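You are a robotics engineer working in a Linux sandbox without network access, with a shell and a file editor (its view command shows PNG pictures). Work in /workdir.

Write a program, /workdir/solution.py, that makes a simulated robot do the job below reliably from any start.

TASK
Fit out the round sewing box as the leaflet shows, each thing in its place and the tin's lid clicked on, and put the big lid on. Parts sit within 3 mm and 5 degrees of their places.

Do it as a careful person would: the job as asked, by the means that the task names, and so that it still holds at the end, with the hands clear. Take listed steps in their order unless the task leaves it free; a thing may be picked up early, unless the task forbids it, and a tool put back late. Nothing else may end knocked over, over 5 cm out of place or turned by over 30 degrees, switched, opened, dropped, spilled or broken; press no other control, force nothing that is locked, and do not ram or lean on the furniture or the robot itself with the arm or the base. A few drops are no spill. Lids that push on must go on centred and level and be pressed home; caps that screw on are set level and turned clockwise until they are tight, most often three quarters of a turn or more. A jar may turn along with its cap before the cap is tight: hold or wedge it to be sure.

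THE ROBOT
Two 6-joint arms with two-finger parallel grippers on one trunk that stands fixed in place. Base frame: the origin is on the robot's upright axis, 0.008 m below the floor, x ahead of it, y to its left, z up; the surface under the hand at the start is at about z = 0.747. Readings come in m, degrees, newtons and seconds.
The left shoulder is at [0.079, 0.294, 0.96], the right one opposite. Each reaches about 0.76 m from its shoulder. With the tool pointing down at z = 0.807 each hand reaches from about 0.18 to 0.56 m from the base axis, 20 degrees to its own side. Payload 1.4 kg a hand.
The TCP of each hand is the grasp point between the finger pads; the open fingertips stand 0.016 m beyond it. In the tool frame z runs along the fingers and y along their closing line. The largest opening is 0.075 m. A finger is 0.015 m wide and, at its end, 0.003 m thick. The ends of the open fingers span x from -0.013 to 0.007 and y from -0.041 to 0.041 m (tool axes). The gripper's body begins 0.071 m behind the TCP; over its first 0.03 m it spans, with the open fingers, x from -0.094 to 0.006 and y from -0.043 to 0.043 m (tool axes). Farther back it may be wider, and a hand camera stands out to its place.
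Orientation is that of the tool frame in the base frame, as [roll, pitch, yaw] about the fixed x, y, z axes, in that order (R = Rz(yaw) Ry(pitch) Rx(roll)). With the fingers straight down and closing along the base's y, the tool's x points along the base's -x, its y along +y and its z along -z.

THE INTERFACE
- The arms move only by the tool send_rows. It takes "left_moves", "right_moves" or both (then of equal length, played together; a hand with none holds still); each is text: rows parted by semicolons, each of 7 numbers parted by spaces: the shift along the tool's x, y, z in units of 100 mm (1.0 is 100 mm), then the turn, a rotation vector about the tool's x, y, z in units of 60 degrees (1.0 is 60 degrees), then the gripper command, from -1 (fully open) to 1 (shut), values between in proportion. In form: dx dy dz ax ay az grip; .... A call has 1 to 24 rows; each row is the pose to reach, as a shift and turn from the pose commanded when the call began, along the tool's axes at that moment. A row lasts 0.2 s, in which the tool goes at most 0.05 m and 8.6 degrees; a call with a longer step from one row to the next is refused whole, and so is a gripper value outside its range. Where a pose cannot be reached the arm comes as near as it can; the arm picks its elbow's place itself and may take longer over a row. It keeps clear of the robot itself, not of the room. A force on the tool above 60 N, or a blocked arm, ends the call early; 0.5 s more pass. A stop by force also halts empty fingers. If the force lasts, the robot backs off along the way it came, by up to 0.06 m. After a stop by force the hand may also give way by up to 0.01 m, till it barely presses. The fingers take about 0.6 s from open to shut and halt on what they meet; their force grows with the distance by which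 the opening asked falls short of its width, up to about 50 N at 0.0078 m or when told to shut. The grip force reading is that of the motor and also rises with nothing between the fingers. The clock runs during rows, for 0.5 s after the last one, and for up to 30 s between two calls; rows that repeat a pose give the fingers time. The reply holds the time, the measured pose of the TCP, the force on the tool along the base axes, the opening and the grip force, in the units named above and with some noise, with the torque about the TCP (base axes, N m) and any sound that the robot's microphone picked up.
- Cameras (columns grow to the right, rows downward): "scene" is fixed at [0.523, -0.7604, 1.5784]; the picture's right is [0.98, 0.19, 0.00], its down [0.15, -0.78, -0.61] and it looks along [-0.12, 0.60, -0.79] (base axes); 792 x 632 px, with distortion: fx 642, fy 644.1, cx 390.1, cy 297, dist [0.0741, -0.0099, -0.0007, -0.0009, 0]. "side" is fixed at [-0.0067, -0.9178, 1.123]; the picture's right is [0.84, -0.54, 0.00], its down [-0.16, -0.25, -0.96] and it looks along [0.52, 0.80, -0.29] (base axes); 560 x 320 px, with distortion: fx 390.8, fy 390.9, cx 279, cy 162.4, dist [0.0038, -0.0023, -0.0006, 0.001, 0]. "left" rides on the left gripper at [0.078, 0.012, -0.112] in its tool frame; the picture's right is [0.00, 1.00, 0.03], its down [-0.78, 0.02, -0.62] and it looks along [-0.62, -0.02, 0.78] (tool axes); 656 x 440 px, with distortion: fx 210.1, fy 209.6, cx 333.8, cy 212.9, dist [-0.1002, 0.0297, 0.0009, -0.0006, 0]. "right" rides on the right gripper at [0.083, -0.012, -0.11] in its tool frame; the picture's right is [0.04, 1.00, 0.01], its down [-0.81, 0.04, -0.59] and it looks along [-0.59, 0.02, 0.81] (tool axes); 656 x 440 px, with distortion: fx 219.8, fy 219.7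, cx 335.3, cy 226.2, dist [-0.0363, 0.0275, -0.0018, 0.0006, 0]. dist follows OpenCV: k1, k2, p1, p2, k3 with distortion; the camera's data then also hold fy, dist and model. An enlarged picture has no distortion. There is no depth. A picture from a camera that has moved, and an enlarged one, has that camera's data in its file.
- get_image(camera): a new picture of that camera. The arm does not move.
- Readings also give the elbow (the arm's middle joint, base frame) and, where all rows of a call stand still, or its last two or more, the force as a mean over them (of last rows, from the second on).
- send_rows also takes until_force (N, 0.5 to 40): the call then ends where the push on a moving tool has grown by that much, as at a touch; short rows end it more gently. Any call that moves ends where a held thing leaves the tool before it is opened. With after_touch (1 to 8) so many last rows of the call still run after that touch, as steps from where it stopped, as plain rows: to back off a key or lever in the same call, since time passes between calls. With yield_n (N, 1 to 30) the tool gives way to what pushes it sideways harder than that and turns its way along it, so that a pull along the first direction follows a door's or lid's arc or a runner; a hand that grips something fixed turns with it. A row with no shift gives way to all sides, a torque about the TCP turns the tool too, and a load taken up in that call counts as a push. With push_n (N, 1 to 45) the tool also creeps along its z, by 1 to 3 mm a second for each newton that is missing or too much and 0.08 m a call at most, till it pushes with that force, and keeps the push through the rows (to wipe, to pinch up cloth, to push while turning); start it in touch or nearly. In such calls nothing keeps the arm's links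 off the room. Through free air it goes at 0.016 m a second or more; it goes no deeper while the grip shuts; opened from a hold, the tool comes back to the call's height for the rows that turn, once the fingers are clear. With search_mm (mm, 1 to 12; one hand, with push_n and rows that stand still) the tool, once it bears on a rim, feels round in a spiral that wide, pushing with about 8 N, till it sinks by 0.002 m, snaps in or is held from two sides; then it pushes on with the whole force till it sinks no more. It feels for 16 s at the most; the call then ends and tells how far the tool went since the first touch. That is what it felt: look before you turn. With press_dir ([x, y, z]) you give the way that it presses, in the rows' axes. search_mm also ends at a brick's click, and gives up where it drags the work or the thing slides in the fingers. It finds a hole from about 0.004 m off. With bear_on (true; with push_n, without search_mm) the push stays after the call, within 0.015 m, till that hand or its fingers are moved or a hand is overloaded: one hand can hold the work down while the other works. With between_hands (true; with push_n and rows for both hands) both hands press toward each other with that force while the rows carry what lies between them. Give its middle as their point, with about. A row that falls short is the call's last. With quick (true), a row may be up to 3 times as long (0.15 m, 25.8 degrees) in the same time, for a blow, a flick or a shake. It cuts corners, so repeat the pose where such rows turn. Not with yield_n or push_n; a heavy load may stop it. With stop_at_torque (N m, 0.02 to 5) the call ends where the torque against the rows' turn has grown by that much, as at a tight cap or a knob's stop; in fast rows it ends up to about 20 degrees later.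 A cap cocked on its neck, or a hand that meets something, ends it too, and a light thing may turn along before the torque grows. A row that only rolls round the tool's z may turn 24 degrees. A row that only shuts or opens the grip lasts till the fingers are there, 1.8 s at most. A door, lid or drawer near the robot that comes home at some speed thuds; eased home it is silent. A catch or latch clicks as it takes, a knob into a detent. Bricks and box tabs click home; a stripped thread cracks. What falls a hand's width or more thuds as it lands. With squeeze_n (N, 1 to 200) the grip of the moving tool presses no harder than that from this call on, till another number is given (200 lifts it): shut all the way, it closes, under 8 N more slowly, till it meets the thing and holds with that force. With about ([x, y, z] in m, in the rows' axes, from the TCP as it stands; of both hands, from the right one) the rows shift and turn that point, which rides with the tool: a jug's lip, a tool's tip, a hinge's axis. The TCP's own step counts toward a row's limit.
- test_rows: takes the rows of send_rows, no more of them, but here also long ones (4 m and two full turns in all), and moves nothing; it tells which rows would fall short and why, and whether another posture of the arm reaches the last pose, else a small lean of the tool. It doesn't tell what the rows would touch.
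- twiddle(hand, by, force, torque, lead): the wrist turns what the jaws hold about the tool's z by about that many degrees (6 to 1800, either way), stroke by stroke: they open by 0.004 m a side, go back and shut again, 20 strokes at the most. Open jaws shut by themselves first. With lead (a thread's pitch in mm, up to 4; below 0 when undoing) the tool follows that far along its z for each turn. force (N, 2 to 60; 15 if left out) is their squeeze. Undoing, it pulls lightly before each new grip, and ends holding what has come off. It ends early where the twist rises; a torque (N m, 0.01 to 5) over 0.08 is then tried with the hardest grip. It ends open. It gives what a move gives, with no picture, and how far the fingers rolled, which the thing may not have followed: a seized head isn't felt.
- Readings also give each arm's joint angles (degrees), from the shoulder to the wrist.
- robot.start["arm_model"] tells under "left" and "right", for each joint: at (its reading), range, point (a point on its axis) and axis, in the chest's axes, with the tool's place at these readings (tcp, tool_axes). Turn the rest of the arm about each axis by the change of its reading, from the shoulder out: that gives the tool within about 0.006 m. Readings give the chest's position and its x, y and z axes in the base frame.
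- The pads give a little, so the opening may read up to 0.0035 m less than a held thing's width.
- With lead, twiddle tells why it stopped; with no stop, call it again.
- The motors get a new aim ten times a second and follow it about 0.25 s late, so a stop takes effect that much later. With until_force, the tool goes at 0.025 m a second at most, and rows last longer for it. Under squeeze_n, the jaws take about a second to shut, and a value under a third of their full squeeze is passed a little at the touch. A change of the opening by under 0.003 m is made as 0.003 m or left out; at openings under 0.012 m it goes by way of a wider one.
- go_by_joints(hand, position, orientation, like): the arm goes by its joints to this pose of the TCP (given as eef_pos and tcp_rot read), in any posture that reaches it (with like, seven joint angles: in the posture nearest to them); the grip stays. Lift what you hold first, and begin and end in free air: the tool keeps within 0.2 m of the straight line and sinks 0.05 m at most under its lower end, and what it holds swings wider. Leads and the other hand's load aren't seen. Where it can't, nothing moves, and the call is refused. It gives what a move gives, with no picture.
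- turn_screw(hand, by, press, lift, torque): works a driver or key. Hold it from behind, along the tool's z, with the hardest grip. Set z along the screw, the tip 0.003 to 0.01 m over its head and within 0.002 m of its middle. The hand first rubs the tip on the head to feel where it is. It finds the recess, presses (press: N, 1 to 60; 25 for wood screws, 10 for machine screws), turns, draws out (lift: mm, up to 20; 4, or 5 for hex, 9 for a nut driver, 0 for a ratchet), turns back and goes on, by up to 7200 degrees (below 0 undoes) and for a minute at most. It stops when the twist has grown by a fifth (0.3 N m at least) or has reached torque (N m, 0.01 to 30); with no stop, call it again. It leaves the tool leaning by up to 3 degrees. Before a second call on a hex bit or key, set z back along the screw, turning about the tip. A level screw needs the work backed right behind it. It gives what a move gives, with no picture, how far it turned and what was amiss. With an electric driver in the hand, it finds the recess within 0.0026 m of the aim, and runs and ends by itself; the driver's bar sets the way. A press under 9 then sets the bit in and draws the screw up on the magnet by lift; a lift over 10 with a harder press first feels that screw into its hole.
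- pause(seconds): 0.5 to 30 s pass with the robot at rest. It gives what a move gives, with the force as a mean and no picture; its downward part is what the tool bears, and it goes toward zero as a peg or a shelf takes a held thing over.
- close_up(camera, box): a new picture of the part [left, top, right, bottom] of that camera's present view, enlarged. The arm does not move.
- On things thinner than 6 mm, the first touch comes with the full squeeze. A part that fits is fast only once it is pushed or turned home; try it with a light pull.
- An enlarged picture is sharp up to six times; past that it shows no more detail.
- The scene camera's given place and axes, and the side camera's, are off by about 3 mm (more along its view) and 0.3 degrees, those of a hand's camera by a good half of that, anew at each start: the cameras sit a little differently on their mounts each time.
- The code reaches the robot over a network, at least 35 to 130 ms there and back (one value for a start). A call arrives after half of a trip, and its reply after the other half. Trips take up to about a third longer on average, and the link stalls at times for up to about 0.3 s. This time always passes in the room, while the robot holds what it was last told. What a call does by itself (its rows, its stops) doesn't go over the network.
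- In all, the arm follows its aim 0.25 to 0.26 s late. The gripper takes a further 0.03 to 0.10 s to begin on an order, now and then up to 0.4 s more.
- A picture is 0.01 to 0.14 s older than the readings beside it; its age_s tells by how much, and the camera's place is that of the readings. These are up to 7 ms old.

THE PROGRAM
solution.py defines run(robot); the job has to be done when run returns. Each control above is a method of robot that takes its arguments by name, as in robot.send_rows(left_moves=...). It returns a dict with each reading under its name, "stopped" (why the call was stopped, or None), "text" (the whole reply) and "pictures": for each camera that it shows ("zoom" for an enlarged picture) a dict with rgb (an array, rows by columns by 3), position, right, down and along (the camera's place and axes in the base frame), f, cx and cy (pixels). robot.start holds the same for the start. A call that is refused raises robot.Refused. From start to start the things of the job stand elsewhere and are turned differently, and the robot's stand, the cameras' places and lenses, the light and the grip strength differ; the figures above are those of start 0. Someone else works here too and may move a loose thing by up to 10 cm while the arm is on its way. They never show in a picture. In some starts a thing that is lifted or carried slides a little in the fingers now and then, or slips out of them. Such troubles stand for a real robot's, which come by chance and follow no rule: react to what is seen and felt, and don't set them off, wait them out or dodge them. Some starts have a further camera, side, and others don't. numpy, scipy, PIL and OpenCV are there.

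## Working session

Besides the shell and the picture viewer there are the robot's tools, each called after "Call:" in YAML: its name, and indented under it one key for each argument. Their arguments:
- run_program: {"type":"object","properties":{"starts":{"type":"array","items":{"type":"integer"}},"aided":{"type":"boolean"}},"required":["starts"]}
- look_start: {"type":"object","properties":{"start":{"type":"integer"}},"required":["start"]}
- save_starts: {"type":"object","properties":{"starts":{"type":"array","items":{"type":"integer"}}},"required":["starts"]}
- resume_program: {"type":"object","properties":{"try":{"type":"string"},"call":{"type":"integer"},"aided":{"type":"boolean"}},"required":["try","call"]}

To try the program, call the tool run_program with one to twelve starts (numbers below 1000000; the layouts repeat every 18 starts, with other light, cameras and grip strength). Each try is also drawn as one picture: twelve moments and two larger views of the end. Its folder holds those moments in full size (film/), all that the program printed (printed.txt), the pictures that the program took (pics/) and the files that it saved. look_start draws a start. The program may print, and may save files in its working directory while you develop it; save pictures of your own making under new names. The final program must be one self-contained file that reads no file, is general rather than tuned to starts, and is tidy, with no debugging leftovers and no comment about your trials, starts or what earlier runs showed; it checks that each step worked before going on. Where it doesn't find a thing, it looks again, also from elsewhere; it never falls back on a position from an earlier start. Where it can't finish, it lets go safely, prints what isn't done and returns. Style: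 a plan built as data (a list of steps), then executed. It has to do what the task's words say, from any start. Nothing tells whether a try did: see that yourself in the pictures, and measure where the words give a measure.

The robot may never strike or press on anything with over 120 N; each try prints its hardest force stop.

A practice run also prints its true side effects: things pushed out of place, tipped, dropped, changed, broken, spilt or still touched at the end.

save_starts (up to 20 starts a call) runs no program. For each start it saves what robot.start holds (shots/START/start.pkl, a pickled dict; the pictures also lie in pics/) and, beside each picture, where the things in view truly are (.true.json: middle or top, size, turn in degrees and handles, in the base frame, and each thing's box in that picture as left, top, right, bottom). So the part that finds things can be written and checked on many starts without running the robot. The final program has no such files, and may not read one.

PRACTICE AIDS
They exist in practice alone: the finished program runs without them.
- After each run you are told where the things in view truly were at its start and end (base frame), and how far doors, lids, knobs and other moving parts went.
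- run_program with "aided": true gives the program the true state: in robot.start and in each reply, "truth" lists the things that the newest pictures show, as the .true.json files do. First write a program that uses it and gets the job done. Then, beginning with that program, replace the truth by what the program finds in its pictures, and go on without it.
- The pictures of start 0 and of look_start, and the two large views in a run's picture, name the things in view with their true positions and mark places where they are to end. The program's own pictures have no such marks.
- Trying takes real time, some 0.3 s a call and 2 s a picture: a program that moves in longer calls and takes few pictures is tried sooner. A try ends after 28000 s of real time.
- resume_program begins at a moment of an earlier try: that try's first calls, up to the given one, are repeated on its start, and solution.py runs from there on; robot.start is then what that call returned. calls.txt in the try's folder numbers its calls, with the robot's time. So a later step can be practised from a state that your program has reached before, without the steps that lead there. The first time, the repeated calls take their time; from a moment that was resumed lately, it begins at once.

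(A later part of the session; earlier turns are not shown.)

```bash
cd /workdir && cat src/d_chain.py src/e_things.py
```

```text
# ---------------------------------------------------------------- the arms' kinematics and errors

JOINTS = [0, 1, 3, 4, 5, 6]


class Chain:
    """One arm's joints, as robot.start describes them: a swivel, three pitch joints, a wrist's yaw and its roll."""

    SQUARE = np.radians([0, 0, 90, 0, 90, 0])

    def __init__(self, start, side):
        model = start["arm_model"][side]
        chest = pose(start["chest position"], np.array(start["chest axes"]).T)
        self.rest = np.radians(model["at"])[JOINTS]
        self.limits = np.radians(model["range"])[JOINTS].T
        self.points = apply(chest, np.array(model["point"])[JOINTS])
        self.axes = unit(np.array(model["axis"])[JOINTS] @ chest[:3, :3].T)
        self.tool = chest @ pose(model["tcp"], turn(turn_of(np.array(model["tool_axes"]).T)))
        self.base = self.points[0]
        self.square, rates, points = self.forward(self.SQUARE)
        self.senses = np.sign(rates[3:].sum(0))
        self.wrist = np.r_[points[4, :2], points[5, 2]]
        self.links = np.diff([*points[:4], self.wrist], axis=0) @ [1, 0, 1j]

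    def forward(self, angles):
        """The tool's frame, its rates for each joint, and a point on each joint's axis."""
        frame, points, axes = np.eye(4), np.empty((6, 3)), np.empty((6, 3))
        for k, turned in enumerate(turn(self.axes * (angles - self.rest)[:, None])):
            points[k], axes[k] = apply(frame, self.points[k]), frame[:3, :3] @ self.axes[k]
            frame = frame @ pose(self.points[k] - turned @ self.points[k], turned)
        frame = frame @ self.tool
        return frame, np.vstack([np.cross(axes, frame[:3, 3] - points).T, axes.T]), points

    def solve(self, frames):
        """The joint angles for the frames, elbow up, and the slack that they leave: the least of the degrees
        to a joint's limit and the millimetres to a stretched arm."""
        motions = frames @ inverse(self.square)
        wrists = motions[..., :3, :3] @ self.wrist + motions[..., :3, 3] - self.base
        swivel = np.arctan2(wrists[..., 1], wrists[..., 0])
        turns = turn(np.multiply.outer(-swivel, UP)) @ motions[..., :3, :3]
        pitch, yaw, roll = Rotation.from_matrix(turns).as_euler("YZX").T
        shoulder, upper, fore, last = self.links
        span = norm(wrists[..., :2]) + 1j * wrists[..., 2] - shoulder - last * np.exp(-1j * pitch)
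        bend = np.arccos(np.clip((abs(span) ** 2 - abs(upper) ** 2 - abs(fore) ** 2) / abs(2 * upper * fore), -1, 1))
        elbow = bend - np.angle(upper / fore)
        lift = np.angle((upper + fore * np.exp(-1j * elbow)) / span)
        angles = self.SQUARE + self.senses * np.stack([swivel, lift, elbow, pitch - lift - elbow, yaw, roll], -1)
        to_limit = np.minimum(angles - self.limits[0], self.limits[1] - angles).min(-1) / DEG
        return angles, np.minimum(to_limit, (abs(upper) + abs(fore) - abs(span)) / MM) - 2

    def drawn_in(self, frame):
        """The frame, or the next one toward the arm's base if it is too far."""
        inward = unit((self.base - frame[:3, 3]) * [1, 1, 0])
        frames = np.array([shifted(frame, inward * back) for back in np.arange(0, 0.12, 0.004)])
        return frames[np.argmax(self.solve(frames)[1] > 0)]


class PoseError:
    """How far a hand truly lies from its reading: a Gaussian process over the arm's posture."""

    SMOOTH = np.diag(leeway(1.5, 1.5, 0.3, 0.3)) ** 2
    PLAY = np.diag(leeway(0.4, 0.4, 0.1, 0.15)) ** 2
    SPAN = np.radians([40, 22, 22, 35, 30, 80])
    MASSES = np.array([0.5, 1.0, 0.5, 0.45, 0.4, 0.6])

    def __init__(self, chain):
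        self.chain, self.sightings, self.weights = chain, [], None

    def effects(self, angles):
        """What offsets of the joints, their sag and offsets of the base and tool do to the hand."""
        frame, rates, points = self.chain.forward(angles)
        masses = np.vstack([points[1:], apply(frame, [-0.044, 0, -0.09])])
        loads = np.array([9.8 * self.MASSES[k:] @ np.cross(UP, masses[k:] - points[k]) @ rates[3:, k]
                          for k in range(6)])
        of_base = np.eye(6)
        of_base[:3, 3:] = np.cross(np.eye(3), frame[:3, 3] - self.chain.base).T
        return np.hstack([rates * np.radians([0.7, 0.7, 0.7, 2, 2, 3]),
                          rates[:, 3:] * np.radians([0, 0, 0, 1.5, 1.5, 1.5])[:, None],
                          rates * loads * np.radians([0, 0.05, 0.1, 0.4, 1.3, 0.5]),
                          of_base @ leeway(7, 5, 0.4, 0.4),
                          np.vstack([frame[:3, :3] * 2 * MM, np.zeros((3, 3))])])

    def likeness(self, angles, effects):
        known = np.array([sighting[0] for sighting in self.sightings])
        apart = norm((angles - known) / self.SPAN)
        return (effects @ np.vstack([sighting[1] for sighting in self.sightings]).T
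                + np.kron(np.exp(-0.5 * apart ** 2), np.diag(self.SMOOTH))
                + np.kron(np.exp(-1.5 * apart), np.diag(self.PLAY)))

    def learn(self, angles, error, doubt):
        others = [old for old in self.sightings if norm((old[0] - angles) / self.SPAN) > 0.12]
        self.sightings = others[-70:] + [(angles, self.effects(angles), error, doubt)]
        gram = np.vstack([self.likeness(*sighting[:2]) for sighting in self.sightings])
        for k, sighting in enumerate(self.sightings):
            gram[6 * k:6 * k + 6, 6 * k:6 * k + 6] += sighting[3]
        self.weights = np.linalg.inv(gram)

    def predict(self, angles):
        """The error as a twist, and its covariance."""
        effects = self.effects(angles)
        doubt = effects @ effects.T + np.diag(self.SMOOTH + self.PLAY)
        if not self.sightings:
            return np.zeros(6), doubt
        likeness = self.likeness(angles, effects)
        gain = likeness @ self.weights
        return gain @ np.concatenate([sighting[2] for sighting in self.sightings]), doubt - gain @ likeness.T + np.diag(self.PLAY)


# ---------------------------------------------------------------- the things of the job

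@dataclass(eq=False)
class Kind:
    """How a sort of thing is handled; lengths in millimetres."""
    shape: Shape
    width: float  # between the pads
    tips: tuple  # heights of the fingertips over its foot, the better first
    gate: float  # the height over its seat at which it begins to go in
    leans: tuple  # the degrees by which it may lie tipped after a fall
    squeeze: float = 25
    offsets: tuple = (0,)  # how far ahead of its middle it may be held, the better first
    round: bool = True

    @property
    def large(self):
        return self.shape.radius > 0.05


ALONG_DIVIDER = (-30, -50, 30, -70)
KINDS = {
    "cream divider": Kind(CREAM_DIVIDER, 4, (16, 22), 46, (90, -90), 45, ALONG_DIVIDER, False),
    "teal divider": Kind(TEAL_DIVIDER, 4, (16, 22), 46, (90, -90), 45, ALONG_DIVIDER, False),
    "reel": Kind(REEL, 26, (18, 23, 27), 20, (90, 60, 30), 25, (0, 4)),
    "thimble": Kind(THIMBLE, 16.5, (7, 11, 13), 13, (93, 180, 60, 30, 125), 18, (0, 4)),
    "pincushion": Kind(CUSHION, 42, (10, 12), 7, (90, 25, 55, 130, 180)),
    "tin": Kind(TIN, 48, (10, 12), 7, (90, 20, 45, 180)),
    "tin lid": Kind(TIN_LID, 49, (2.5,), 8, (20, 40, 60, 85, 180)),
    "big lid": Kind(BIG_LID, 26, (22,), 12, (12,), 45),
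}
REEL_HUES = {"red reel": -2, "orange reel": 33, "yellow reel": 54,
             "green reel": 110, "blue reel": -150, "purple reel": -80}
COLOURS = {
    "big lid": Colour((-190, -125), (0.03, 0.3)),
    "teal divider": Colour((160, 192), (0.4, 1.0)),
    "cream divider": Colour((30, 80), (0.05, 0.3)),
    "tin": Colour((-30, 70), (0.0, 0.45)),
    "pincushion": Colour((-35, 3), (0.3, 0.8)),
    "tin lid": Colour((42, 58), (0.65, 2.2)),
    **{name: Colour((hue - 14, hue + 14), (0.25, 2.0)) for name, hue in REEL_HUES.items()},
    "thimble": Colour((-180, 180), (0.0, 0.16)),
}


@dataclass(eq=False)
class Thing(Body):
    """A part of the kit; its frame is None while it isn't known where it is."""
    name: str
    kind: Kind
    colour: Colour
    tint: np.ndarray = None
    fitted: bool = False
    clicked: bool = False
    last_seen: np.ndarray = None

    @property
    def fallen(self):
        return tilt_of(self.frame) > 20 * DEG

    def leeway(self, shift, height, lean=0.0, spin=1.5):
        if self.fallen:
            return leeway(shift, height, 2, 3)
        return leeway(shift, height, lean, 0 if self.kind.round else spin)

    def frames_alike(self):
        """Its frame and, for a reel, the one that stands it on its other end."""
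        flip = pose(UP * self.shape.height, turn([0, np.pi, 0]))
        return [self.frame] + [self.frame @ flip] * (self.shape is REEL)

    def rests(self, lean, level):
        """The frames in which it can lie at that level, tipped by so many degrees."""
        if self.kind.round:
            tip, yaws = turn([0, lean * DEG, 0]), range(0, 360, 15) if lean % 180 else (0,)
        else:
            tip, yaws = turn([lean * DEG, 0, 0]), range(-90, 90, 4)
        height = level - Body(self.shape, pose(axes=tip)).lowest
        return [pose(UP * height, turn(UP * yaw * DEG) @ tip) for yaw in yaws]

    def lose(self):
        self.last_seen, self.frame, self.fitted = self.middle, None, False


def new_thing(name):
    kind = KINDS["reel" if name in REEL_HUES else name]
    return Thing(kind.shape, None, name, kind, COLOURS[name])


def by_hue(tints):
    """The names of the reels that these tints belong to, and the worst mismatch in degrees."""
    hues = np.degrees(np.arctan2(*np.transpose(tints)[::-1]))
    apart = np.abs(wrap(hues[:, None] - list(REEL_HUES.values()), 360))
    rows, columns = linear_sum_assignment(apart ** 2)
    return [list(REEL_HUES)[column] for column in columns], apart[rows, columns].max()


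def belief(view, thing, found, others):
    """How well a fit bears out, by its edges and its colour, that this is the thing: 0 to 1."""
    body = Body(thing.shape, found.frame)
    tints = tints_of(view, body, others)
    colour = thing.colour.likeness(tints).mean() if len(tints) else 0.0
    return found.score * (0.4 + 0.6 * min(1, 1.3 * colour)) * min(1, 0.5 + found.seen / len(body.outline(view.eye)))
```

```bash
cd /workdir && cat src/f_hand.py; cat dev/hook.py
```

```text
# ---------------------------------------------------------------- cameras and hands

WIDEST = 0.075
PINCH = np.array([-3, 0, 9]) * MM
ROW_UNITS = np.repeat([0.1, 60 * DEG], 3)


class Setback(Exception):
    """Something went wrong that another attempt may mend."""


class Impasse(Exception):
    """The job can't go on."""


def tool_axes(yaw, tilt):
    """Fingers down, leaning by the tilt toward the heading yaw; the camera is behind them."""
    return turn(UP * yaw) @ turn([0, -tilt, 0]) @ np.diag([-1.0, 1, -1])


def round_about(body, margin):
    """Points that enclose a body, for framing a picture of it."""
    points = apply(body.frame, body.shape.skin[::3])
    return (points[:, None] + margin * np.r_[np.eye(3), -np.eye(3)]).reshape(-1, 3)


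class Camera:
    def __init__(self, robot, name):
        self.robot, self.name = robot, name
        self.model = View(robot.start["pictures"][name])
        self.given, self.correction = self.model.frame, np.eye(4)
        self.cast = colour_cast(self.model)

    def shoot(self, points=None):
        """A picture, enlarged to the part that shows the points if there are any."""
        self.model.frame = self.correction @ self.given
        size = self.model.size
        if points is not None:
            pixels = self.model.project(points).clip(0, size)
            half = size / 2 * max(1 / 6, (np.ptp(pixels, axis=0) / size).max())
            if half[0] < 0.45 * size[0]:
                middle = np.clip((pixels.min(0) + pixels.max(0)) / 2, half, size - half)
                reply = self.robot.close_up(camera=self.name, box=[int(v) for v in (*middle - half, *middle + half)])
                return View(reply["pictures"]["zoom"], self.correction, self.cast)
        return View(self.robot.get_image(camera=self.name)["pictures"][self.name], self.correction, self.cast)


class Hand:
    """One arm. Its frame is where the tool truly is; its reading and command are in the robot's own terms."""

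    def __init__(self, robot, side):
        self.robot, self.side = robot, side
        self.chain = Chain(robot.start, side)
        self.error = PoseError(self.chain)
        self.camera = Camera(robot, side)
        self.fingers, self.opening, self.clicks = np.eye(4), WIDEST, 0
        self.load = self.hold = self.post = None
        self.take_in(robot.start)
        self.command, self.trim = self.reading, np.zeros(6)
        self.mount = inverse(self.reading) @ self.camera.given
        self.boom = camera_shape(self.mount)

    def take_in(self, reply):
        place, turned, angles, self.width, self.force = (
            reply[f"{self.side}_{name}"] for name in ("eef_pos", "tcp_rot", "joint angles", "gripper_width", "ft_force"))
        self.reading = pose(place, Rotation.from_euler("xyz", turned, degrees=True).as_matrix())
        self.angles = np.radians(angles)[JOINTS]
        self.frame = twisted(self.reading, self.error.predict(self.angles)[0])
        self.clicks += any(sound in reply["text"].partition("heard:")[2] for sound in ("snap", "click"))
        if self.load:
            self.load.frame = self.frame @ self.hold

    def learn(self, frame, doubt):
        self.error.learn(self.angles, twist_between(self.reading, frame), doubt)
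        self.frame = twisted(self.reading, self.error.predict(self.angles)[0])
        if self.load:
            self.load.frame = self.frame @ self.hold

    def doubt(self):
        """How far the hand may be from its frame, as twists."""
        return 1.5 * np.linalg.cholesky(self.error.predict(self.angles)[1]).T

    def shoot(self, points=None):
        self.camera.given = self.reading @ self.mount
        self.camera.correction = self.frame @ inverse(self.reading @ self.fingers)
        return self.camera.shoot(points)

    def bodies(self):
        """The gripper, its camera and the arm's links, as they stand in a camera's way."""
        _, rates, (_, shoulder, elbow, wrist, motor, _) = self.chain.forward(self.angles)
        crook = elbow + 0.23 * np.cross(wrist - elbow, rates[3:, 2])
        joints = [shoulder, elbow, crook, wrist, motor, apply(self.frame, [-0.044, 0, -0.13])]
        bodies = [Body(gripper_shape(self.width), self.frame), Body(self.boom, self.frame @ inverse(self.fingers))]
        for start, end in zip(joints, joints[1:]):
            length, along = norm(end - start) + 0.07, unit(end - start)
            frame = pose(start - 0.035 * along, turn(unit(np.cross(UP, along)) * np.arccos(along[2])))
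            bodies.append(Body(Shape(0.044, length, [Tube(44, 0, length / MM)]), frame))
        return bodies

    def points(self, opening):
        """Points all over the gripper and its camera, and the extra room that each is to keep."""
        points = np.vstack([gripper_points(opening), apply(self.mount, CAMERA_CASE)])
        return points, 0.05 * np.maximum(norm(points) - 0.02, 0)

    def holds(self, thing):
        """Whether the fingers stand as far apart as the thing is wide."""
        return -min(5, 0.9 * thing.kind.width) < self.width / MM - thing.kind.width < 3

    def check_load(self):
        if self.load and not self.holds(self.load):
            thing, self.load = self.load, None
            thing.lose()
            raise Setback(f"the {thing.name} slipped out of the fingers")

    def play(self, commands, **options):
        """Send the commands as rows; the reason why they were stopped, if they were."""
        grip = 1 - 2 * self.opening / WIDEST
        for first in range(0, len(commands), 24):
            part = commands[first:first + 24]
            rows = [[*twist_between(np.eye(4), inverse(self.command) @ frame) / ROW_UNITS, grip] for frame in part]
            text = "; ".join(" ".join(f"{value:.5f}" for value in row) for row in rows)
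            reply = self.robot.send_rows(**{f"{self.side}_moves": text}, **options)
            self.take_in(reply)
            self.command = part[-1]
            if reply["stopped"] or "out of reach" in reply["text"]:
                self.command, self.trim = self.reading, np.zeros(6)
                return reply["stopped"] or "out of reach"
        return None

    def follow(self, commands):
        rows = []
        for start, end in zip([self.command] + commands, commands + commands[-1:]):
            way = twist_between(start, end)
            count = int(max(norm(way[:3]) / 0.048, norm(way[3:]) / (8.3 * DEG))) + 1
            rows += [twisted(start, way * (k + 1) / count) for k in range(count)]
        reason = self.play(rows)
        if reason and self.load:
            self.play([self.command] * 4)
        self.check_load()
        if reason:
            raise Setback(f"the {self.side} arm stopped: {reason}")

    def slack(self, frame):
        return self.chain.solve(self.reading_at(frame))[1]

    def reading_at(self, frame):
        """What the arm will read when the tool truly is at the frame."""
        reading = frame
        for _ in range(2):
            reading = twisted(frame, -self.error.predict(self.chain.solve(reading)[0])[0])
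        return reading

    def glide(self, frame, pace=0.02):
        """Go straight to the frame, by at most that many metres a row."""
        way = twist_between(self.command, twisted(self.reading_at(frame), self.trim))
        count = max(norm(way[:3]) / pace, norm(way[3:]) / (6 * DEG))
        self.follow([twisted(self.command, way * part) for part in eased(count)])

    def steer(self, frame, gain=0.5, level=False):
        """Aim off, from now on, by a part of what the tool misses the frame by."""
        miss = twist_between(self.frame, frame) * [1, 1, not level, 1, 1, 1]
        limit = np.diag(leeway(5, 10, 2, 2))
        self.trim = np.clip(self.trim + gain * miss, -limit, limit)

    def settle(self, frame, within, points=(PINCH,)):
        """Glide to the frame and mend the aim till those points of the tool are over their places."""
        for _ in range(4):
            self.glide(frame)
            if norm((apply(self.frame, points) - apply(frame, points)) * [1, 1, 0.4]).max() < within:
                return
            self.steer(frame)

    def travel(self, frame):
        """Swing round the arm's base to the frame, never lower than the lower end."""
        ends = [self.command, self.reading_at(frame)]
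        places = np.array([end[:3, 3] - self.chain.base for end in ends])
        bearings = np.arctan2(places[:, 1], places[:, 0])
        yaws = bearings + wrap(np.array([np.arctan2(-end[0, 1], end[1, 1]) for end in ends]) - bearings)
        polar = np.c_[bearings, norm(places[:, :2]), places[:, 2], yaws]
        change = polar[1] - polar[0]
        lean = turn_of(turn(-UP * change[3]) @ ends[1][:3, :3] @ ends[0][:3, :3].T)
        length = norm(change[:3] * [polar[:, 1].max(), 1, 1])
        commands = []
        for part in eased(max(length / 0.04, np.hypot(change[3], norm(lean)) / (7.5 * DEG))):
            bearing, reach, z, _ = polar[0] + part * change
            commands.append(pose(self.chain.base + reach * heading(bearing) + UP * z,
                                 turn(UP * part * change[3]) @ turn(part * lean) @ ends[0][:3, :3]))
        self.post, self.trim = None, np.zeros(6)
        self.follow([self.chain.drawn_in(command) for command in commands])

    def open(self, opening):
        self.opening = min(opening, WIDEST)
        self.play([self.command] * 3)

    def shut(self, squeeze):
        self.opening = 0.0
        self.play([self.command] * 6, squeeze_n=squeeze)

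    def park(self):
        """Swing out to the side, where the arm hides nothing and leaves the other one room."""
        if self.post != "parked":
            bearing = 85 * DEG * np.sign(self.chain.base[1])
            self.travel(pose(self.chain.base + 0.32 * heading(bearing) + UP * 0.04, tool_axes(bearing, 0)))
            self.post = "parked"

    def look_on(self, point):
        """Stand off to the side, with the point in the camera's sight."""
        outward = np.sign(self.chain.base[1])
        for bearing in outward * np.arange(0, 90, 5) * DEG:
            place = (self.chain.base + 0.33 * heading(bearing)) * [1, 1, 0] + UP * (point[2] + 0.19)
            way = (point - place)[:2]
            if norm(way) > 0.32:
                break
        yaw = bearing + np.clip(np.arctan2(way[1], way[0]) + outward * 20 * DEG - bearing, -80 * DEG, 80 * DEG)
        self.travel(pose(place, tool_axes(yaw, 40 * DEG)))
        self.post = "looking on"


def eased(count):
    """Parts of a way, starting and ending gently, in steps of at most 1 / count."""
    speeds = [1.0]
    while sum(speeds) < count * max(speeds):
        length = len(speeds) + 1
        speeds = [min(k + 1, length - k, 3) for k in range(length)]
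    return np.cumsum(speeds) / sum(speeds)


# ======== development hook (not part of the final program)
import pickle,sys,time,traceback
_LOG=[];_FITS=[];_ST={'pic':0,'truth':[],'t':0,'call':0}
def _say(*a): _LOG.append('c%d t%.0f '%(_ST['call'],_ST['t'])+' '.join(str(x) for x in a))
def _r(v,n=1): return '['+' '.join('%.*f'%(n,x) for x in np.ravel(v))+']'
_SHN={id(v):k for k,v in list(globals().items()) if isinstance(v,Shape)}
def _tag(name):
    f=globals()[name]
    def g(w): s=f(w);s.tag=(name,w);return s
    globals()[name]=g
_tag('gripper_shape');_tag('finger_edges')
def _sn(s): return _SHN.get(id(s)) or getattr(s,'tag',('link',s.height))
def _rel(F,B=None):
    b=_ST['bench'].box
    if B is None and b is None: return _r(F[:3,3],3)
    L=inverse(b.frame if B is None else B)@F
    return _r(L[:3,3]/MM)+' lean'+_r(L[:2,2]/DEG)+' yaw%.1f'%(yaw_of(L)/DEG)
_TN={'big lid':'sewing box lid','tin':'button tin','tin lid':'button tin lid'}
def _true(name,F):
    T=_ST['truth'];b=[t for t in T if t['name'].startswith('round')]
    if b: _ST['tb']=upright([*b[0]['centre'][:2],b[0]['foot_top_z'][0]],yaw_of(_ST['bench'].box.frame) if _ST['bench'].box else 0)
    c=[t for t in T if t['name']==_TN.get(name,name.replace(' reel',' cotton reel'))]
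    if not c or 'tb' not in _ST: return ''
    t=min(c,key=lambda t:norm(F[:3,3]-t['centre']))
    return 'TRUE'+_r(apply(inverse(_ST['tb']),[*t['centre'][:2],t['foot_top_z'][0]])/MM,0)+' tilt %s'%t['tilt']
_View_init=View.__init__
def _vi(self,picture,*a,**k):
    _View_init(self,picture,*a,**k);self.meta={q:v for q,v in picture.items() if q!='rgb'}
View.__init__=_vi
_fit=fit
def fit(views,body,others,twists,pivot=None,searching=True):
    f=_fit(views,body,others,twists,pivot,searching);fr=sys._getframe(1);who=fr.f_code.co_name
    if who in('measure','orient'): who=who[0]+':'+fr.f_back.f_code.co_name
    name=getattr(body,'name',None) or str(_sn(body.shape))
    if not who.startswith('find_'):
        if body.shape is BOX: txt='corr '+_r(twist_between(pose(pivot if pivot is not None else (0,0,0)),body.frame@inverse(f.frame)@pose(pivot if pivot is not None else (0,0,0)))/np.repeat([MM,DEG],3))
        else: txt=_rel(f.frame)+' d'+_r((f.frame[:3,3]-body.frame[:3,3])/MM)+' '+_true(name,f.frame)
        _say('F%d'%len(_FITS),who,name,'%.2f/%d'%(f.score,f.seen),txt)
        _FITS.append(dict(who=who,name=name,views=[(v.meta,v.frame.copy(),v.cast) for v in views],shape=_sn(body.shape),guess=body.frame,frame=f.frame,score=f.score,
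            others=[(_sn(o.shape),o.frame.astype('f')) for o in others],twists=twists,pivot=pivot,searching=searching))
    return f
class _Spy:
    def __init__(s,r): s.r=r;s.start=r.start;s.Refused=r.Refused
    def __getattr__(s,n):
        def call(**k):
            r=getattr(s.r,n)(**k);_ST['call']+=1;_ST['t']=r.get('time',_ST['t'])
            if r.get('truth'): _ST['truth']=r['truth']
            for p in r.get('pictures',{}).values():
                _ST['pic']+=1;p['id']=_ST['pic'];p['cam']=k.get('camera');_PICS[p['id']]=cv2.imencode('.jpg',p['rgb'],[1,94,cv2.IMWRITE_JPEG_SAMPLING_FACTOR,cv2.IMWRITE_JPEG_SAMPLING_FACTOR_444])[1]
            if n=='send_rows':
                _ST['reply']=r;x=[l for l in r['text'].split('\n') if not l.startswith(('time','left_','right_','chest','left joints','right joints'))]
                if x: _say('TEXT',x,{q:v for q,v in r.items() if 'sound' in q})
            return r
        return call
_PICS={}
_play=Hand.play
def _pl(self,commands,**o):
    r=_play(self,commands,**o);R=_ST['reply'];f=sys._getframe(1);n=[]
    while len(n)<2:
        if f.f_code.co_name not in('follow','glide'): n.append(f.f_code.co_name)
        f=f.f_back
    _say('M',self.side[0],'<'.join(n),'lag',_r(twist_between(commands[-1],self.reading)[:3]/MM),'F',_r(R[self.side+'_ft_force'],0),'w%.1f'%(self.width/MM),'g%.0f'%R[self.side+'_grip_force'],'q3=%.0f'%(self.angles[2]/DEG),
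         'load '+_rel(self.load.frame) if self.load else 'tip '+_rel(self.frame@pose([0,0,.0165])).split(' lean')[0],o or '')
    return r
Hand.play=_pl
_next=next_move
def next_move(b,t,s,*a,**k):
    m=_next(b,t,s,*a,**k);_say('PLAN',t.name,m.hand.side,'cost %.1f'%m.cost,'tilt %.0f'%np.degrees(np.arccos(min(1,-m.grasp[2,2]))),'from',_rel(t.frame),'to',_rel(m.target),m.gate);return m
_Bi=Bench.__init__
def _bi(self,r): _ST['bench']=self;_Bi(self,r)
Bench.__init__=_bi
_print=print
def print(*a): _say('PRINT',*a);_print(*a)
_mp=make_plan
def make_plan(b,order):
    _say('ORDER',order,[(t.name,_rel(t.frame).split(' lean')[0]) for t in b.things if t.frame is not None]);return _EDIT(_mp(b,order))
_run=run
def run(robot):
    t0=time.time()
    try: _run(_Spy(robot))
    except Exception: print(traceback.format_exc()[-900:])
    _print('calls %d pics %d sim %.0f real %.0f cpu %.0f'%(_ST['call'],_ST['pic'],_ST['t'],time.time()-t0,time.process_time()))
    open('trace.txt','w').write('\n'.join(_LOG)+'\n');pickle.dump(_FITS,open('fits.pkl','wb'))
    ids=sorted(_PICS)
    for i in range(0,len(ids),60): pickle.dump({j:_PICS[j] for j in ids[i:i+60]},open('jpg%02d.pkl'%(i//60),'wb'))
```

```bash
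cd /workdir && cat src/g_bench.py
```

```text
# ---------------------------------------------------------------- what is where

SURE, LIKELY = 0.58, 0.4
CARRY = 80 * MM


class Bench:
    """What is known of the work: the box, the leaflet and the parts, all as the scene camera places them."""

    def __init__(self, robot):
        self.hands = [Hand(robot, side) for side in ("left", "right")]
        self.scene = Camera(robot, "scene")
        self.things = [new_thing(name) for name in (*COLOURS, "thimble")]
        self.board = self.box = self.leaflet = None

    @property
    def level(self):
        return self.board.frame[2, 3]

    def named(self, name):
        return [thing for thing in self.things if thing.name == name]

    def obstacles(self, *but):
        bodies = [self.box, self.leaflet, self.board, Body(TRUNK, np.eye(4)), *self.things]
        return [body for body in bodies if body and body.frame is not None and body not in but]

    def screens(self, *but):
        """All that can stand in a camera's way."""
        return self.obstacles(*but) + [body for hand in self.hands for body in hand.bodies()]

    def on_board(self, places, margin=0.0):
        local = apply(inverse(self.board.frame), places)[:, :2]
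        return np.all((local > BOARD[0] + margin) & (local < BOARD[1] - margin), 1)

    def in_box(self, body):
        return body.frame is not None and norm((body.middle - self.box.middle)[:2]) < BOX.radius

    def ground(self, body):
        """The height of the box's floor, the board or the table under the body."""
        if self.in_box(body):
            return self.level + FLOOR * MM
        return self.level - (0 if self.on_board(body.middle[None])[0] else BOARD_THICKNESS)

    def other(self, hand):
        return self.hands[1 - self.hands.index(hand)]

    def clear(self):
        for hand in self.hands:
            hand.park()

    def employ(self, hand):
        """Make room for this hand and, the first time, find out where it and its fingers truly are."""
        self.other(hand).park()
        if hand.error.sightings:
            return
        for number, (back, height, tilt) in enumerate(((0.08, 0.2, 15), (0.1, 0.13, 5), (0.02, 0.12, 30))):
            hand.travel(self.vantage(hand, self.box.frame[:3, 3], back, height, tilt))
            if number == 0:
                fingers = Body(finger_edges(hand.width), hand.frame)
                found = fit([hand.shoot(round_about(fingers, 0.01))], fingers, [], leeway(2, 2, 0.2, 0.2))
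                if found.score > LIKELY:
                    hand.fingers = inverse(hand.frame) @ found.frame
            self.orient(hand)
        if not hand.error.sightings:
            raise Setback(f"the {hand.side} hand's camera doesn't find the box")

    def vantage(self, hand, point, back, height, tilt, turned=0):
        """A frame that the hand can reach, about that far short of the point and that high over it."""
        way = (point - hand.chain.base)[:2]
        bearing = np.arctan2(way[1], way[0])
        for reach in np.arange(max(norm(way) - back, 0.27), 0.25, -0.02):
            place = [*(hand.chain.base + reach * heading(bearing))[:2], point[2] + height]
            frame = pose(place, tool_axes(bearing + turned * DEG, tilt * DEG))
            if hand.slack(frame) > 12:
                break
        return frame

    def orient(self, hand, points=None):
        """Learn from the box in the hand's picture where the hand truly is. Returns that picture, after one
        enlarged to the points, and whether they showed enough of the box for fine work."""
        views = [hand.shoot()] if points is None else [hand.shoot(points), hand.shoot()]
        before = hand.frame
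        found = fit(views[::-1], self.box, self.screens(self.box), hand.doubt(), before[:3, 3])
        if found.score < 0.65 and found.seen > 200:
            found = max(found, fit(views[::-1], self.box, self.screens(self.box), leeway(5, 5, 2, 2), before[:3, 3]),
                        key=lambda found: found.score)
        if found.score < 0.5 or found.seen < 60:
            return views, False
        hand.learn(self.box.frame @ inverse(found.frame) @ before, 4 * found.doubt)
        for view in views:
            view.frame = hand.frame @ inverse(before) @ view.frame
        return views, found.seen > 250

    def follow_box(self, *things):
        """See where the loose box has slid to. Returns the pictures, from cameras at rest, that show it."""
        points = np.vstack([round_about(body, 0.01) for body in (self.box, *things)])
        views = [camera.shoot(points) for camera in (self.scene, *(h for h in self.hands if h.post == "looking on"))]
        screens = self.screens(self.box)
        found = fit(views, self.box, screens, leeway(1, 0, 0, 0.5), searching=False)
        for shift in (4, 20):
            if found.score < 0.7:
                wider = fit(views, self.box, screens, leeway(shift, 0, 0, shift / 2))
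                found = wider if wider.score > found.score + 0.05 else found
        if found.score < 0.5 and found.seen > 60:
            anew = self.scan_box(self.scene.shoot(), self.box.frame, 0.15, screens)
            found = anew if anew.score > 0.65 and anew.seen > 100 else found
        if found.score > 0.5 and norm(twist_between(self.box.frame, found.frame) * np.repeat([1, 0.07], 3)) * found.seen > 0.06:
            motion = found.frame @ inverse(self.box.frame)
            held = [hand.load for hand in self.hands]
            for body in [thing for thing in self.things if self.in_box(thing) and thing not in held] + [self.box]:
                body.frame = motion @ body.frame
        return views if found.score > 0.5 else []

    def scan_box(self, view, guess, within, screens):
        rests = [guess @ upright((0, 0, 0), yaw * DEG) for yaw in (0, -15, 15)]
        frames = scan(view, BOX, None, rests, lambda places: norm((places - guess[:3, 3])[:, :2]) < within, 6)
        return max((fit([view], Body(BOX, frame), screens, leeway(4, 0 if self.box else 4, 0, 5))
                    for frame in frames + [guess]), key=lambda found: found.score)

    def find_box(self):
        """Find the box, and set the scene camera so that the box stands level."""
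        for level in (0.755, 0.735, 0.775):
            rough = self.scan_box(self.scene.shoot(), upright((0.45, 0, level)), 0.45, []).frame
            near = self.scene.shoot(round_about(Body(BOX, rough), 0.01))
            found = max((fit([near], Body(BOX, rough @ upright((0, 0, 0), yaw * DEG)), [], leeway(4, 4, 0.3, 3))
                         for yaw in (0, -10, 10)), key=lambda found: found.score)
            if found.score > SURE:
                self.box = Body(BOX, upright(found.frame[:3, 3], yaw_of(found.frame)))
                self.board = Body(STANDS, self.box.frame)
                self.scene.correction = self.box.frame @ inverse(found.frame) @ self.scene.correction
                return
        raise Impasse("the box isn't to be seen")

    def find_leaflet(self, view):
        rests = [pose(UP * (self.level - 8 * MM), turn(UP * (yaw_of(self.box.frame) + yaw * DEG)) @ LEAFLET_LEAN)
                 for yaw in range(-30, 31, 3)]
        behind = apply(self.box.frame, [0.35, 0, 0])
        guesses = scan(view, LEAFLET, None, rests, lambda places: norm((places - behind)[:, :2]) < 0.3, 4, 4)
        fits = [fit([view], Body(LEAFLET, frame), self.screens(), leeway(6, 3, 0.5, 2)) for frame in guesses]
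        for found in sorted(fits, key=lambda found: found.score):
            if found.score > 0.7 and found.seen > 60:
                self.leaflet = Body(LEAFLET, found.frame)

    def read_leaflet(self):
        """The reels' names in the order of the pegs, from the tops of the reels in the leaflet's drawings."""
        tints = {}
        ring = heading(np.arange(12) * np.pi / 6)[:, ::-1] * 3.5 * MM
        for camera in self.leaflet_viewpoints():
            if self.leaflet is None:
                self.find_leaflet(camera.shoot())
            for first in (0, 3) if self.leaflet else ():
                view = camera.shoot(round_about(self.leaflet, 0.01))
                found = fit([view], self.leaflet, self.screens(self.leaflet), leeway(4, 4, 0.7, 1))
                spots = apply(found.frame, LEAFLET_REELS[first:first + 3, None] + ring)
                points = spots.reshape(-1, 3)
                if (found.score < SURE or not view.holds(view.project(points), 4).all()
                        or any(body.may_hide(self.leaflet, view.eye) and body.hides(points, view.eye, 3 * MM).any()
                               for body in self.screens(self.leaflet))):
                    continue
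                paper = apply(found.frame, LEAFLET_REELS[first + 1] + np.vstack([ring * k for k in range(6, 12)]))
                view = camera.shoot(paper)
                tones = view.read(view.tones, view.project(paper))
                white = np.median(tones[tones.sum(1) >= np.percentile(tones.sum(1), 70)], 0)
                tints[first] = (np.median(view.read(view.tones, view.project(spots)), 1) - white) @ CHROMA
            if len(tints) == 2:
                names, mismatch = by_hue(np.vstack([tints[0], tints[3]]))
                if mismatch < 25:
                    return names
        raise Impasse("the leaflet can't be read")

    def leaflet_viewpoints(self):
        yield self.scene
        for hand in self.hands:
            self.employ(hand)
            for turned in (40, -40):
                hand.travel(self.vantage(hand, apply(self.box.frame, [0.25, 0, 0]), 0.25, 0.25, 45, turned))
                yield hand

    def allowed(self, thing, anywhere):
        """A test of where the thing's middle may be: on the bare board, or anywhere near that is free."""
        bodies = self.obstacles(thing, self.leaflet, self.board)

        def test(places):
            free = self.on_board(places, -0.2 if anywhere else -0.01)
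            for body in () if anywhere and thing.kind.large else bodies:
                feet = places[free] * [1, 1, 0] + UP * (self.level + (19 if anywhere else 3) * MM)
                free[free] &= body.distance(feet, 0.01) > (-3 if anywhere else 2) * MM
            return free
        return test

    def perch(self, view, thing, frame, screens):
        """Fit a thing that may lie on others: higher than it seems from the scene camera, and aslant."""
        body = Body(thing.shape, frame)
        ray = unit(self.scene.model.eye - body.middle)
        lean = 4 if thing.kind.large else 8
        twists = np.vstack([leeway(2, 2, lean, lean), np.r_[ray * 15 * MM, 0, 0, 0]])
        raised = Body(thing.shape, shifted(frame, ray * 10 * MM))
        return fit([view], raised, screens, twists, raised.middle)

    def candidates(self, view, thing, lean, anywhere, screens):
        """Fits of the thing, tipped by about the lean, where the picture looks most like it."""
        rests, large = thing.rests(lean, self.level), thing.kind.large
        for frame in scan(view, thing.shape, thing.colour, rests, self.allowed(thing, anywhere), 3, 6 if large else 3):
            body = Body(thing.shape, frame)
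            ray = view.eye - body.middle
            body.frame = shifted(frame, ray * anywhere * (self.ground(body) - self.level) / ray[2])
            yield fit([view], body, screens, leeway(2, 1, 0, 1.5 if large else 4 * (lean > 0)), body.middle)
            if anywhere:
                yield self.perch(view, thing, body.frame, screens)

    def spot(self, views, thing):
        """Search the pictures for the thing and note where it is, if they show it for sure."""
        screens, best = self.screens(thing), SURE
        for lean, anywhere in [(0, False), *((lean, True) for lean in (0, *thing.kind.leans))]:
            if best > (SURE if thing.last_seen is None else 0.78):
                break
            for view in views:
                for found in self.candidates(view, thing, lean, anywhere, screens):
                    body = Body(thing.shape, found.frame)
                    unusual = (lean > 0) + (abs(tilt_of(found.frame) / DEG - lean) > 0.1)
                    away = 0 if thing.last_seen is None else norm((body.middle - thing.last_seen)[:2])
                    worth = belief(view, thing, found, screens) - 0.04 * unusual - 0.05 * (away > 0.15)
                    if worth > best:
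                        best, thing.frame = worth, found.frame
                        thing.frame = min(thing.frames_alike(), key=tilt_of)
                        tints = tints_of(view, body, screens)
                        thing.tint = np.median(tints, 0) if len(tints) else thing.tint

    def viewpoints(self):
        """Sets of pictures from one place after another: of where things went missing, and of the whole board."""
        self.clear()
        lost = [np.r_[thing.last_seen[:2], self.level] for thing in self.missing() if thing.last_seen is not None]
        square = np.array(list(itertools.product((-1, 1), (-1, 1), (0, 0.2))))
        if lost:
            self.follow_box()
            yield [self.scene.shoot(place + 0.13 * square) for place in lost]
        for xs in ((0.025,), (-0.1, 0.15)):
            yield [self.scene.shoot(apply(self.board.frame, 0.155 * square + [x, y, 0]))
                   for x in xs for y in (-0.29, -0.08, 0.13, 0.31)]
        places = apply(self.board.frame, [(x, y, 0) for y in (0.3, 0.15, 0, -0.15, -0.3) for x in (-0.03, 0.17)])
        for place, tilt in [(place, tilt) for place in lost for tilt in (-25, 10)] + [(place, -10) for place in places]:
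            hand = min(self.hands, key=lambda hand: norm(place - hand.chain.base))
            self.employ(hand)
            hand.travel(self.vantage(hand, place, 0.0, 0.14, tilt))
            yield self.orient(hand)[0]

    def missing(self):
        return [thing for thing in self.things if thing.frame is None]

    def find(self, wanted):
        """Look for all that isn't accounted for, till the wanted things are found."""
        for number, views in enumerate(self.viewpoints()):
            for thing in self.missing():
                self.spot(views, thing)
            if not self.missing() or (number > 0 and all(thing.frame is not None for thing in wanted)):
                return
        raise Impasse("not found: " + ", ".join(thing.name for thing in self.missing()))

    def survey(self):
        self.clear()
        self.find_box()
        self.find(self.things)
        reels = [thing for thing in self.things if thing.name in REEL_HUES]
        for reel, name in zip(reels, by_hue([reel.tint for reel in reels])[0]):
            reel.name, reel.colour = name, COLOURS[name]
        for hand in self.hands[::-1]:
            self.employ(hand)

    def review(self, hand, target):
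        """Make sure that the loose things round the hand are still where they were."""
        near = [thing for thing in self.things if thing.frame is not None and not thing.fitted
                and thing is not hand.load and norm(thing.middle - hand.frame[:3, 3]) < 0.24]
        views = self.orient(hand, round_about(target, 0.04))[0]
        views.append(self.scene.shoot(np.vstack([round_about(thing, 0.03) for thing in (target, *near)])))
        changed = [thing.name for thing in near if not self.confirm(views, thing)]
        if changed:
            raise Setback("no longer where it was: " + ", ".join(changed))

    def confirm(self, views, thing):
        """Whether the thing is where it was, as far as the pictures show; its frame is brought up to date."""
        screens, shown = self.screens(thing), False
        for view in views:
            found = fit([view], thing, screens, thing.leeway(2.5, 1), thing.middle)
            if found.seen < 0.5 * len(thing.outline(view.eye)):
                continue
            if thing.last_seen is not None and found.score < 0.8 and view is not views[-1]:
                perched = self.perch(view, thing, thing.frame, screens)
                found = perched if perched.score > max(found.score + 0.1, SURE) else found
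            shown = True
            if belief(view, thing, found, screens) > LIKELY:
                change, thing.frame = twist_between(thing.frame, found.frame), found.frame
                return norm(change[:3]) < 12 * MM and norm(change[3:5]) < 10 * DEG
        if shown:
            thing.lose()
        return not shown

    def sight(self, hand, thing, twists, least=LIKELY):
        """Measure from close by where a thing stands against the hand."""
        found = fit([hand.shoot(round_about(thing, 0.02))], thing, self.screens(thing), twists, thing.middle)
        if found.score < least and found.seen > 20:
            thing.lose()
            raise Setback(f"the {thing.name} isn't where it was")
        thing.frame = found.frame

    def inspect(self, hand, thing):
        """Measure where a thing has come to rest, with the hands out of the way if they hide it."""
        for hidden in (False, True):
            if hidden:
                self.clear()
            views = self.follow_box(thing)
            if not hidden:
                (close, _), exact = self.orient(hand, round_about(thing, 0.025))
                views = [close] * (exact or not views) + views
            if views:
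                found = refit(views, thing, self.screens(thing), thing.leeway(1.5, 1 if exact else 0.5, 0.7, 0.5))
                if found.score > 0.5 and found.seen > 35:
                    thing.frame = found.frame
                    return
        thing.lose()

    def watch(self, hand):
        """Measure how the hand holds its load, and where both are against the box."""
        thing = hand.load
        afar = self.follow_box(thing)
        (close, _), exact = self.orient(hand, round_about(thing, 0.025))
        rough = afar and not exact and self.in_box(thing)
        views = [close] if not thing.kind.large else afar if rough else [close] + afar
        axes = hand.frame[:3, :3].T
        turns = [1.5 * axes[1], 0.4 * np.cross(axes[1], thing.frame[:3, 2]), 0.4 * thing.frame[:3, 2] * (not thing.kind.round)]
        twists = block_diag(axes * np.array([[1], [0.5], [1]]) * MM, np.array(turns) * DEG)
        found = refit(views, thing, self.screens(thing), twists, apply(hand.frame, PINCH))
        if found.score > LIKELY and found.seen > 30:
            thing.frame, hand.hold = found.frame, inverse(hand.frame) @ found.frame
        if rough and not thing.kind.large:
            found = fit(afar, thing, self.screens(thing), hand.doubt(), hand.frame[:3, 3], searching=False)
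            if found.score > 0.7 and found.seen > 30:
                hand.learn(found.frame @ inverse(hand.hold), 4 * found.doubt)
```

```bash
cd /workdir && cat src/h_plan.py
```

```text
# ---------------------------------------------------------------- choosing how to take hold

TILTS = (0, 8, 14, 20, 24, 27, 30, 34, 38, 42, 46, 50)
WIDE_TILTS = (-30, -24, -16, -8, 0, 14, 27, 38, 44, 50)
SPINS = np.array([upright((0, 0, 0), yaw * DEG) for yaw in range(0, 360, 10)])
PICK_GAP, RELEASE_GAP = 5.5 * MM, 2.5 * MM
HOPELESS = 50.0


@dataclass
class Move:
    """Taking a thing somewhere. The grasp is the tool's frame in the thing's. The thing is let go at the
    release and comes to lie at the rest, both in the frame of the base."""
    cost: float
    hand: Hand = None
    grasp: np.ndarray = None
    base: Body = None
    release: np.ndarray = None
    rest: np.ndarray = None
    gate: float = 0

    @property
    def target(self):
        return self.base.frame @ self.release


def opening_for(thing, gap):
    return max(thing.kind.width * MM + 2 * gap, 14 * MM)


def grasp_at(tilt, tip, offset=0):
    """The tool's frame over a thing's foot, with the lowest corner of the fingers that high."""
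    axes = tool_axes(0, tilt * DEG)
    lowest = ((np.array([[5, 0, 16.5], [-4, 0, 16.5]]) * MM - PINCH) @ axes[2]).min()
    return pose([offset * MM, 0, tip * MM - lowest], axes) @ pose(-PINCH)


def strain(slack):
    return 4 * (np.maximum(20 - slack, 0) / 20) ** 3 + 99 * (slack < 0)


def best_stance(bench, hand, thing, frame, grasp, opening, bound=HOPELESS, spins=None):
    """The cost of having the grasp on the thing at that frame, and the spin of the frame that makes it least.
    What counts is the arm's reach, the room round the gripper and the camera's sight of the thing."""
    if spins is None:
        spins = SPINS if thing.kind.round else SPINS[::len(SPINS) // 2]
    tools = frame @ spins @ grasp
    way = unit((frame[:3, 3] - hand.chain.base) * [1, 1, 0])
    aside = np.arccos(np.clip(np.cross(tools[:, :3, 1], UP) @ way, -1, 1))
    slack = np.minimum(hand.chain.solve(tools)[1], hand.chain.solve(shifted(tools, UP * CARRY))[1])
    costs = 0.15 * aside ** 2 + 99 * (aside > 125 * DEG)
    keep = costs + strain(slack + 12) < bound
    best = bound, None
    if not keep.any():
        return best
    spins, tools, costs = spins[keep], tools[keep], costs[keep]
    points, extra = hand.points(opening)
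    points = points @ tools[:, :3, :3].transpose(0, 2, 1) + tools[:, None, :3, 3]
    near = [body for body in bench.obstacles(thing) if norm(body.middle - frame[:3, 3]) < body.extent + 0.2]
    room = np.min([body.distance(points, 0.02) for body in near], 0)
    over_ground = points[..., 2] - min(frame[2, 3], bench.level) + 4 * MM - extra
    room = (np.minimum(room, over_ground) - extra).min(1) / MM
    costs += (np.maximum(6 - room, 0) / 4) ** 2 + 3 * np.maximum(0.5 - room, 0) + 0.3 * np.exp(-np.maximum(room, 0) / 8)
    marks = apply(frame, np.outer([0.4, 0.7, 1, 1.3], UP * thing.shape.height))
    for k in np.argsort(costs):
        if costs[k] >= best[0]:
            break
        cost = costs[k] + strain(hand.slack(tools[k])) + strain(hand.slack(shifted(tools[k], UP * CARRY)) + 3)
        if cost < best[0]:
            cost += 1.5 * np.any([body.hides(marks, (tools[k] @ hand.mount)[:3, 3], 0) for body in near], 0).mean()
        if cost < best[0]:
            best = cost, spins[k]
    return best


def best_move(bench, thing, start, base, place, bound=HOPELESS):
    """The cheapest way for one of the hands to take the upright thing from the start to the place on the base."""
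    kind, best = thing.kind, Move(bound)
    options = [(((tilt - 14) / 30) ** 2 + 0.3 * kind.tips.index(tip) ** 2 + 0.3 * kind.offsets.index(offset),
                tilt, tip, offset) for tilt, tip, offset in itertools.product(TILTS, kind.tips, kind.offsets)]
    for (cost, *option), hand in itertools.product(sorted(options), bench.hands):
        if cost >= best.cost:
            break
        grasp = grasp_at(*option)
        picking, first = best_stance(bench, hand, thing, start, grasp, opening_for(thing, PICK_GAP), best.cost - cost)
        if first is None:
            continue
        cost += picking
        placing, last = best_stance(bench, hand, thing, base.frame @ place, grasp, opening_for(thing, RELEASE_GAP),
                                    best.cost - cost)
        if last is not None:
            release = place @ last @ inverse(first)
            best = Move(cost + placing, hand, first @ grasp, base, release, release)
    return best


def free_spots(bench, thing, count):
    """Frames on the board at which the thing can be set down, those that both hands reach easily first."""
    grid = np.mgrid[BOARD[0, 0]:BOARD[1, 0]:0.015, BOARD[0, 1]:BOARD[1, 1]:0.015, 0:1].reshape(3, -1).T
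    places = apply(bench.board.frame, grid)
    along = [0] if thing.kind.round else np.linspace(-1, 1, 15) * thing.shape.radius
    girth = thing.shape.radius if thing.kind.round else 0
    feet = places[:, None] + np.outer(along, bench.board.frame[:3, 0]) + UP * 5 * MM
    room = np.min([body.distance(feet) for body in bench.obstacles(thing)], (0, 2)) - girth
    good = (room > 6 * MM) & bench.on_board(feet[:, 0], girth + 0.01) & bench.on_board(feet[:, -1], girth + 0.01)
    reach = np.max([norm((places - hand.chain.base)[:, :2]) for hand in bench.hands], 0)
    costs = np.maximum(reach, 0.46) - 4 * np.minimum(room, 0.035)
    chosen = []
    for place in grid[good][np.argsort(costs[good])]:
        if len(chosen) < count and all(norm(place - other) > 0.04 + 0.01 * len(chosen) for other in chosen):
            chosen.append(place)
    return [pose(place) for place in chosen]


def best_release(bench, hand, thing, grasp, spots, bound=HOPELESS):
    """The cheapest way to set down a thing that is held by the grasp: upright or leaning so little that it
    rocks onto its foot, or else on its side."""
    squared = upright((0, 0, 0), np.arctan2(grasp[0, 1], grasp[1, 1]))
    slant = np.arctan2(-grasp[2, 0], -grasp[2, 2]) / DEG
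    best = Move(bound)
    for lean in (0,) if thing.kind.large else (0, 8, -8, 14, -14, 20, -20, 90, -90):
        lying = abs(lean) == 90
        cost = 10 if lying else (lean / 12) ** 2
        tip = shifted(tipped(lean * DEG, thing.shape.radius),
                      [-lying * np.sign(lean) * (thing.shape.radius + thing.shape.height / 2), 0, 0]) @ squared
        for spot in spots if -35 < slant - lean < 58 else ():
            placing, spin = best_stance(bench, hand, thing, bench.board.frame @ spot, tip @ grasp,
                                        opening_for(thing, RELEASE_GAP), best.cost - cost)
            if spin is not None:
                best = Move(cost + placing, hand, grasp, bench.board, spot @ spin @ tip,
                            spot @ spin @ (tip if lying else squared))
    return best


def righting_move(bench, thing):
    """The cheapest way to take up a fallen thing and stand it on a free spot, or at least lay it there."""
    best, best_frame = Move(HOPELESS), thing.frame
    spots = free_spots(bench, thing, 7)
    for frame, hand, tilt in itertools.product(thing.frames_alike(), bench.hands, WIDE_TILTS):
        held, axis = apply(frame, UP * (thing.kind.tips[0] + 4) * MM), frame[:3, 2]
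        under = upright([*held[:2], thing.lowest], np.arctan2(axis[1], axis[0]))
        over = grasp_at(tilt, max((held[2] - thing.lowest) / MM - 7, 2))
        for spin in SPINS[::3] if axis[2] < -0.95 else SPINS[::len(SPINS) // 2]:
            picking, found = best_stance(bench, hand, thing, under, over, opening_for(thing, PICK_GAP), best.cost, spin[None])
            if found is not None:
                move = best_release(bench, hand, thing, inverse(frame) @ under @ spin @ over, spots, best.cost - picking)
                if move.hand:
                    move.cost += picking
                    best, best_frame = move, frame
    thing.frame = best_frame
    return best


def relay_move(bench, thing, base, seat):
    """The move to the seat or, where neither hand can do that well, to a spot where the other one takes over."""
    best = best_move(bench, thing, thing.frame, base, seat)
    best.gate, total = thing.kind.gate, best.cost - 2.5
    for spot in free_spots(bench, thing, 4) if total > 0 else ():
        onward = best_move(bench, thing, bench.board.frame @ spot, base, seat, total)
        first = best_move(bench, thing, thing.frame, bench.board, spot, total - onward.cost)
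        if first.hand:
            best, total = first, first.cost + onward.cost
    return best


def next_move(bench, thing, base, seat):
    move = righting_move(bench, thing) if thing.fallen else relay_move(bench, thing, base, seat)
    if move.hand is None:
        raise Impasse(f"neither hand can take the {thing.name} to its place")
    return move
```

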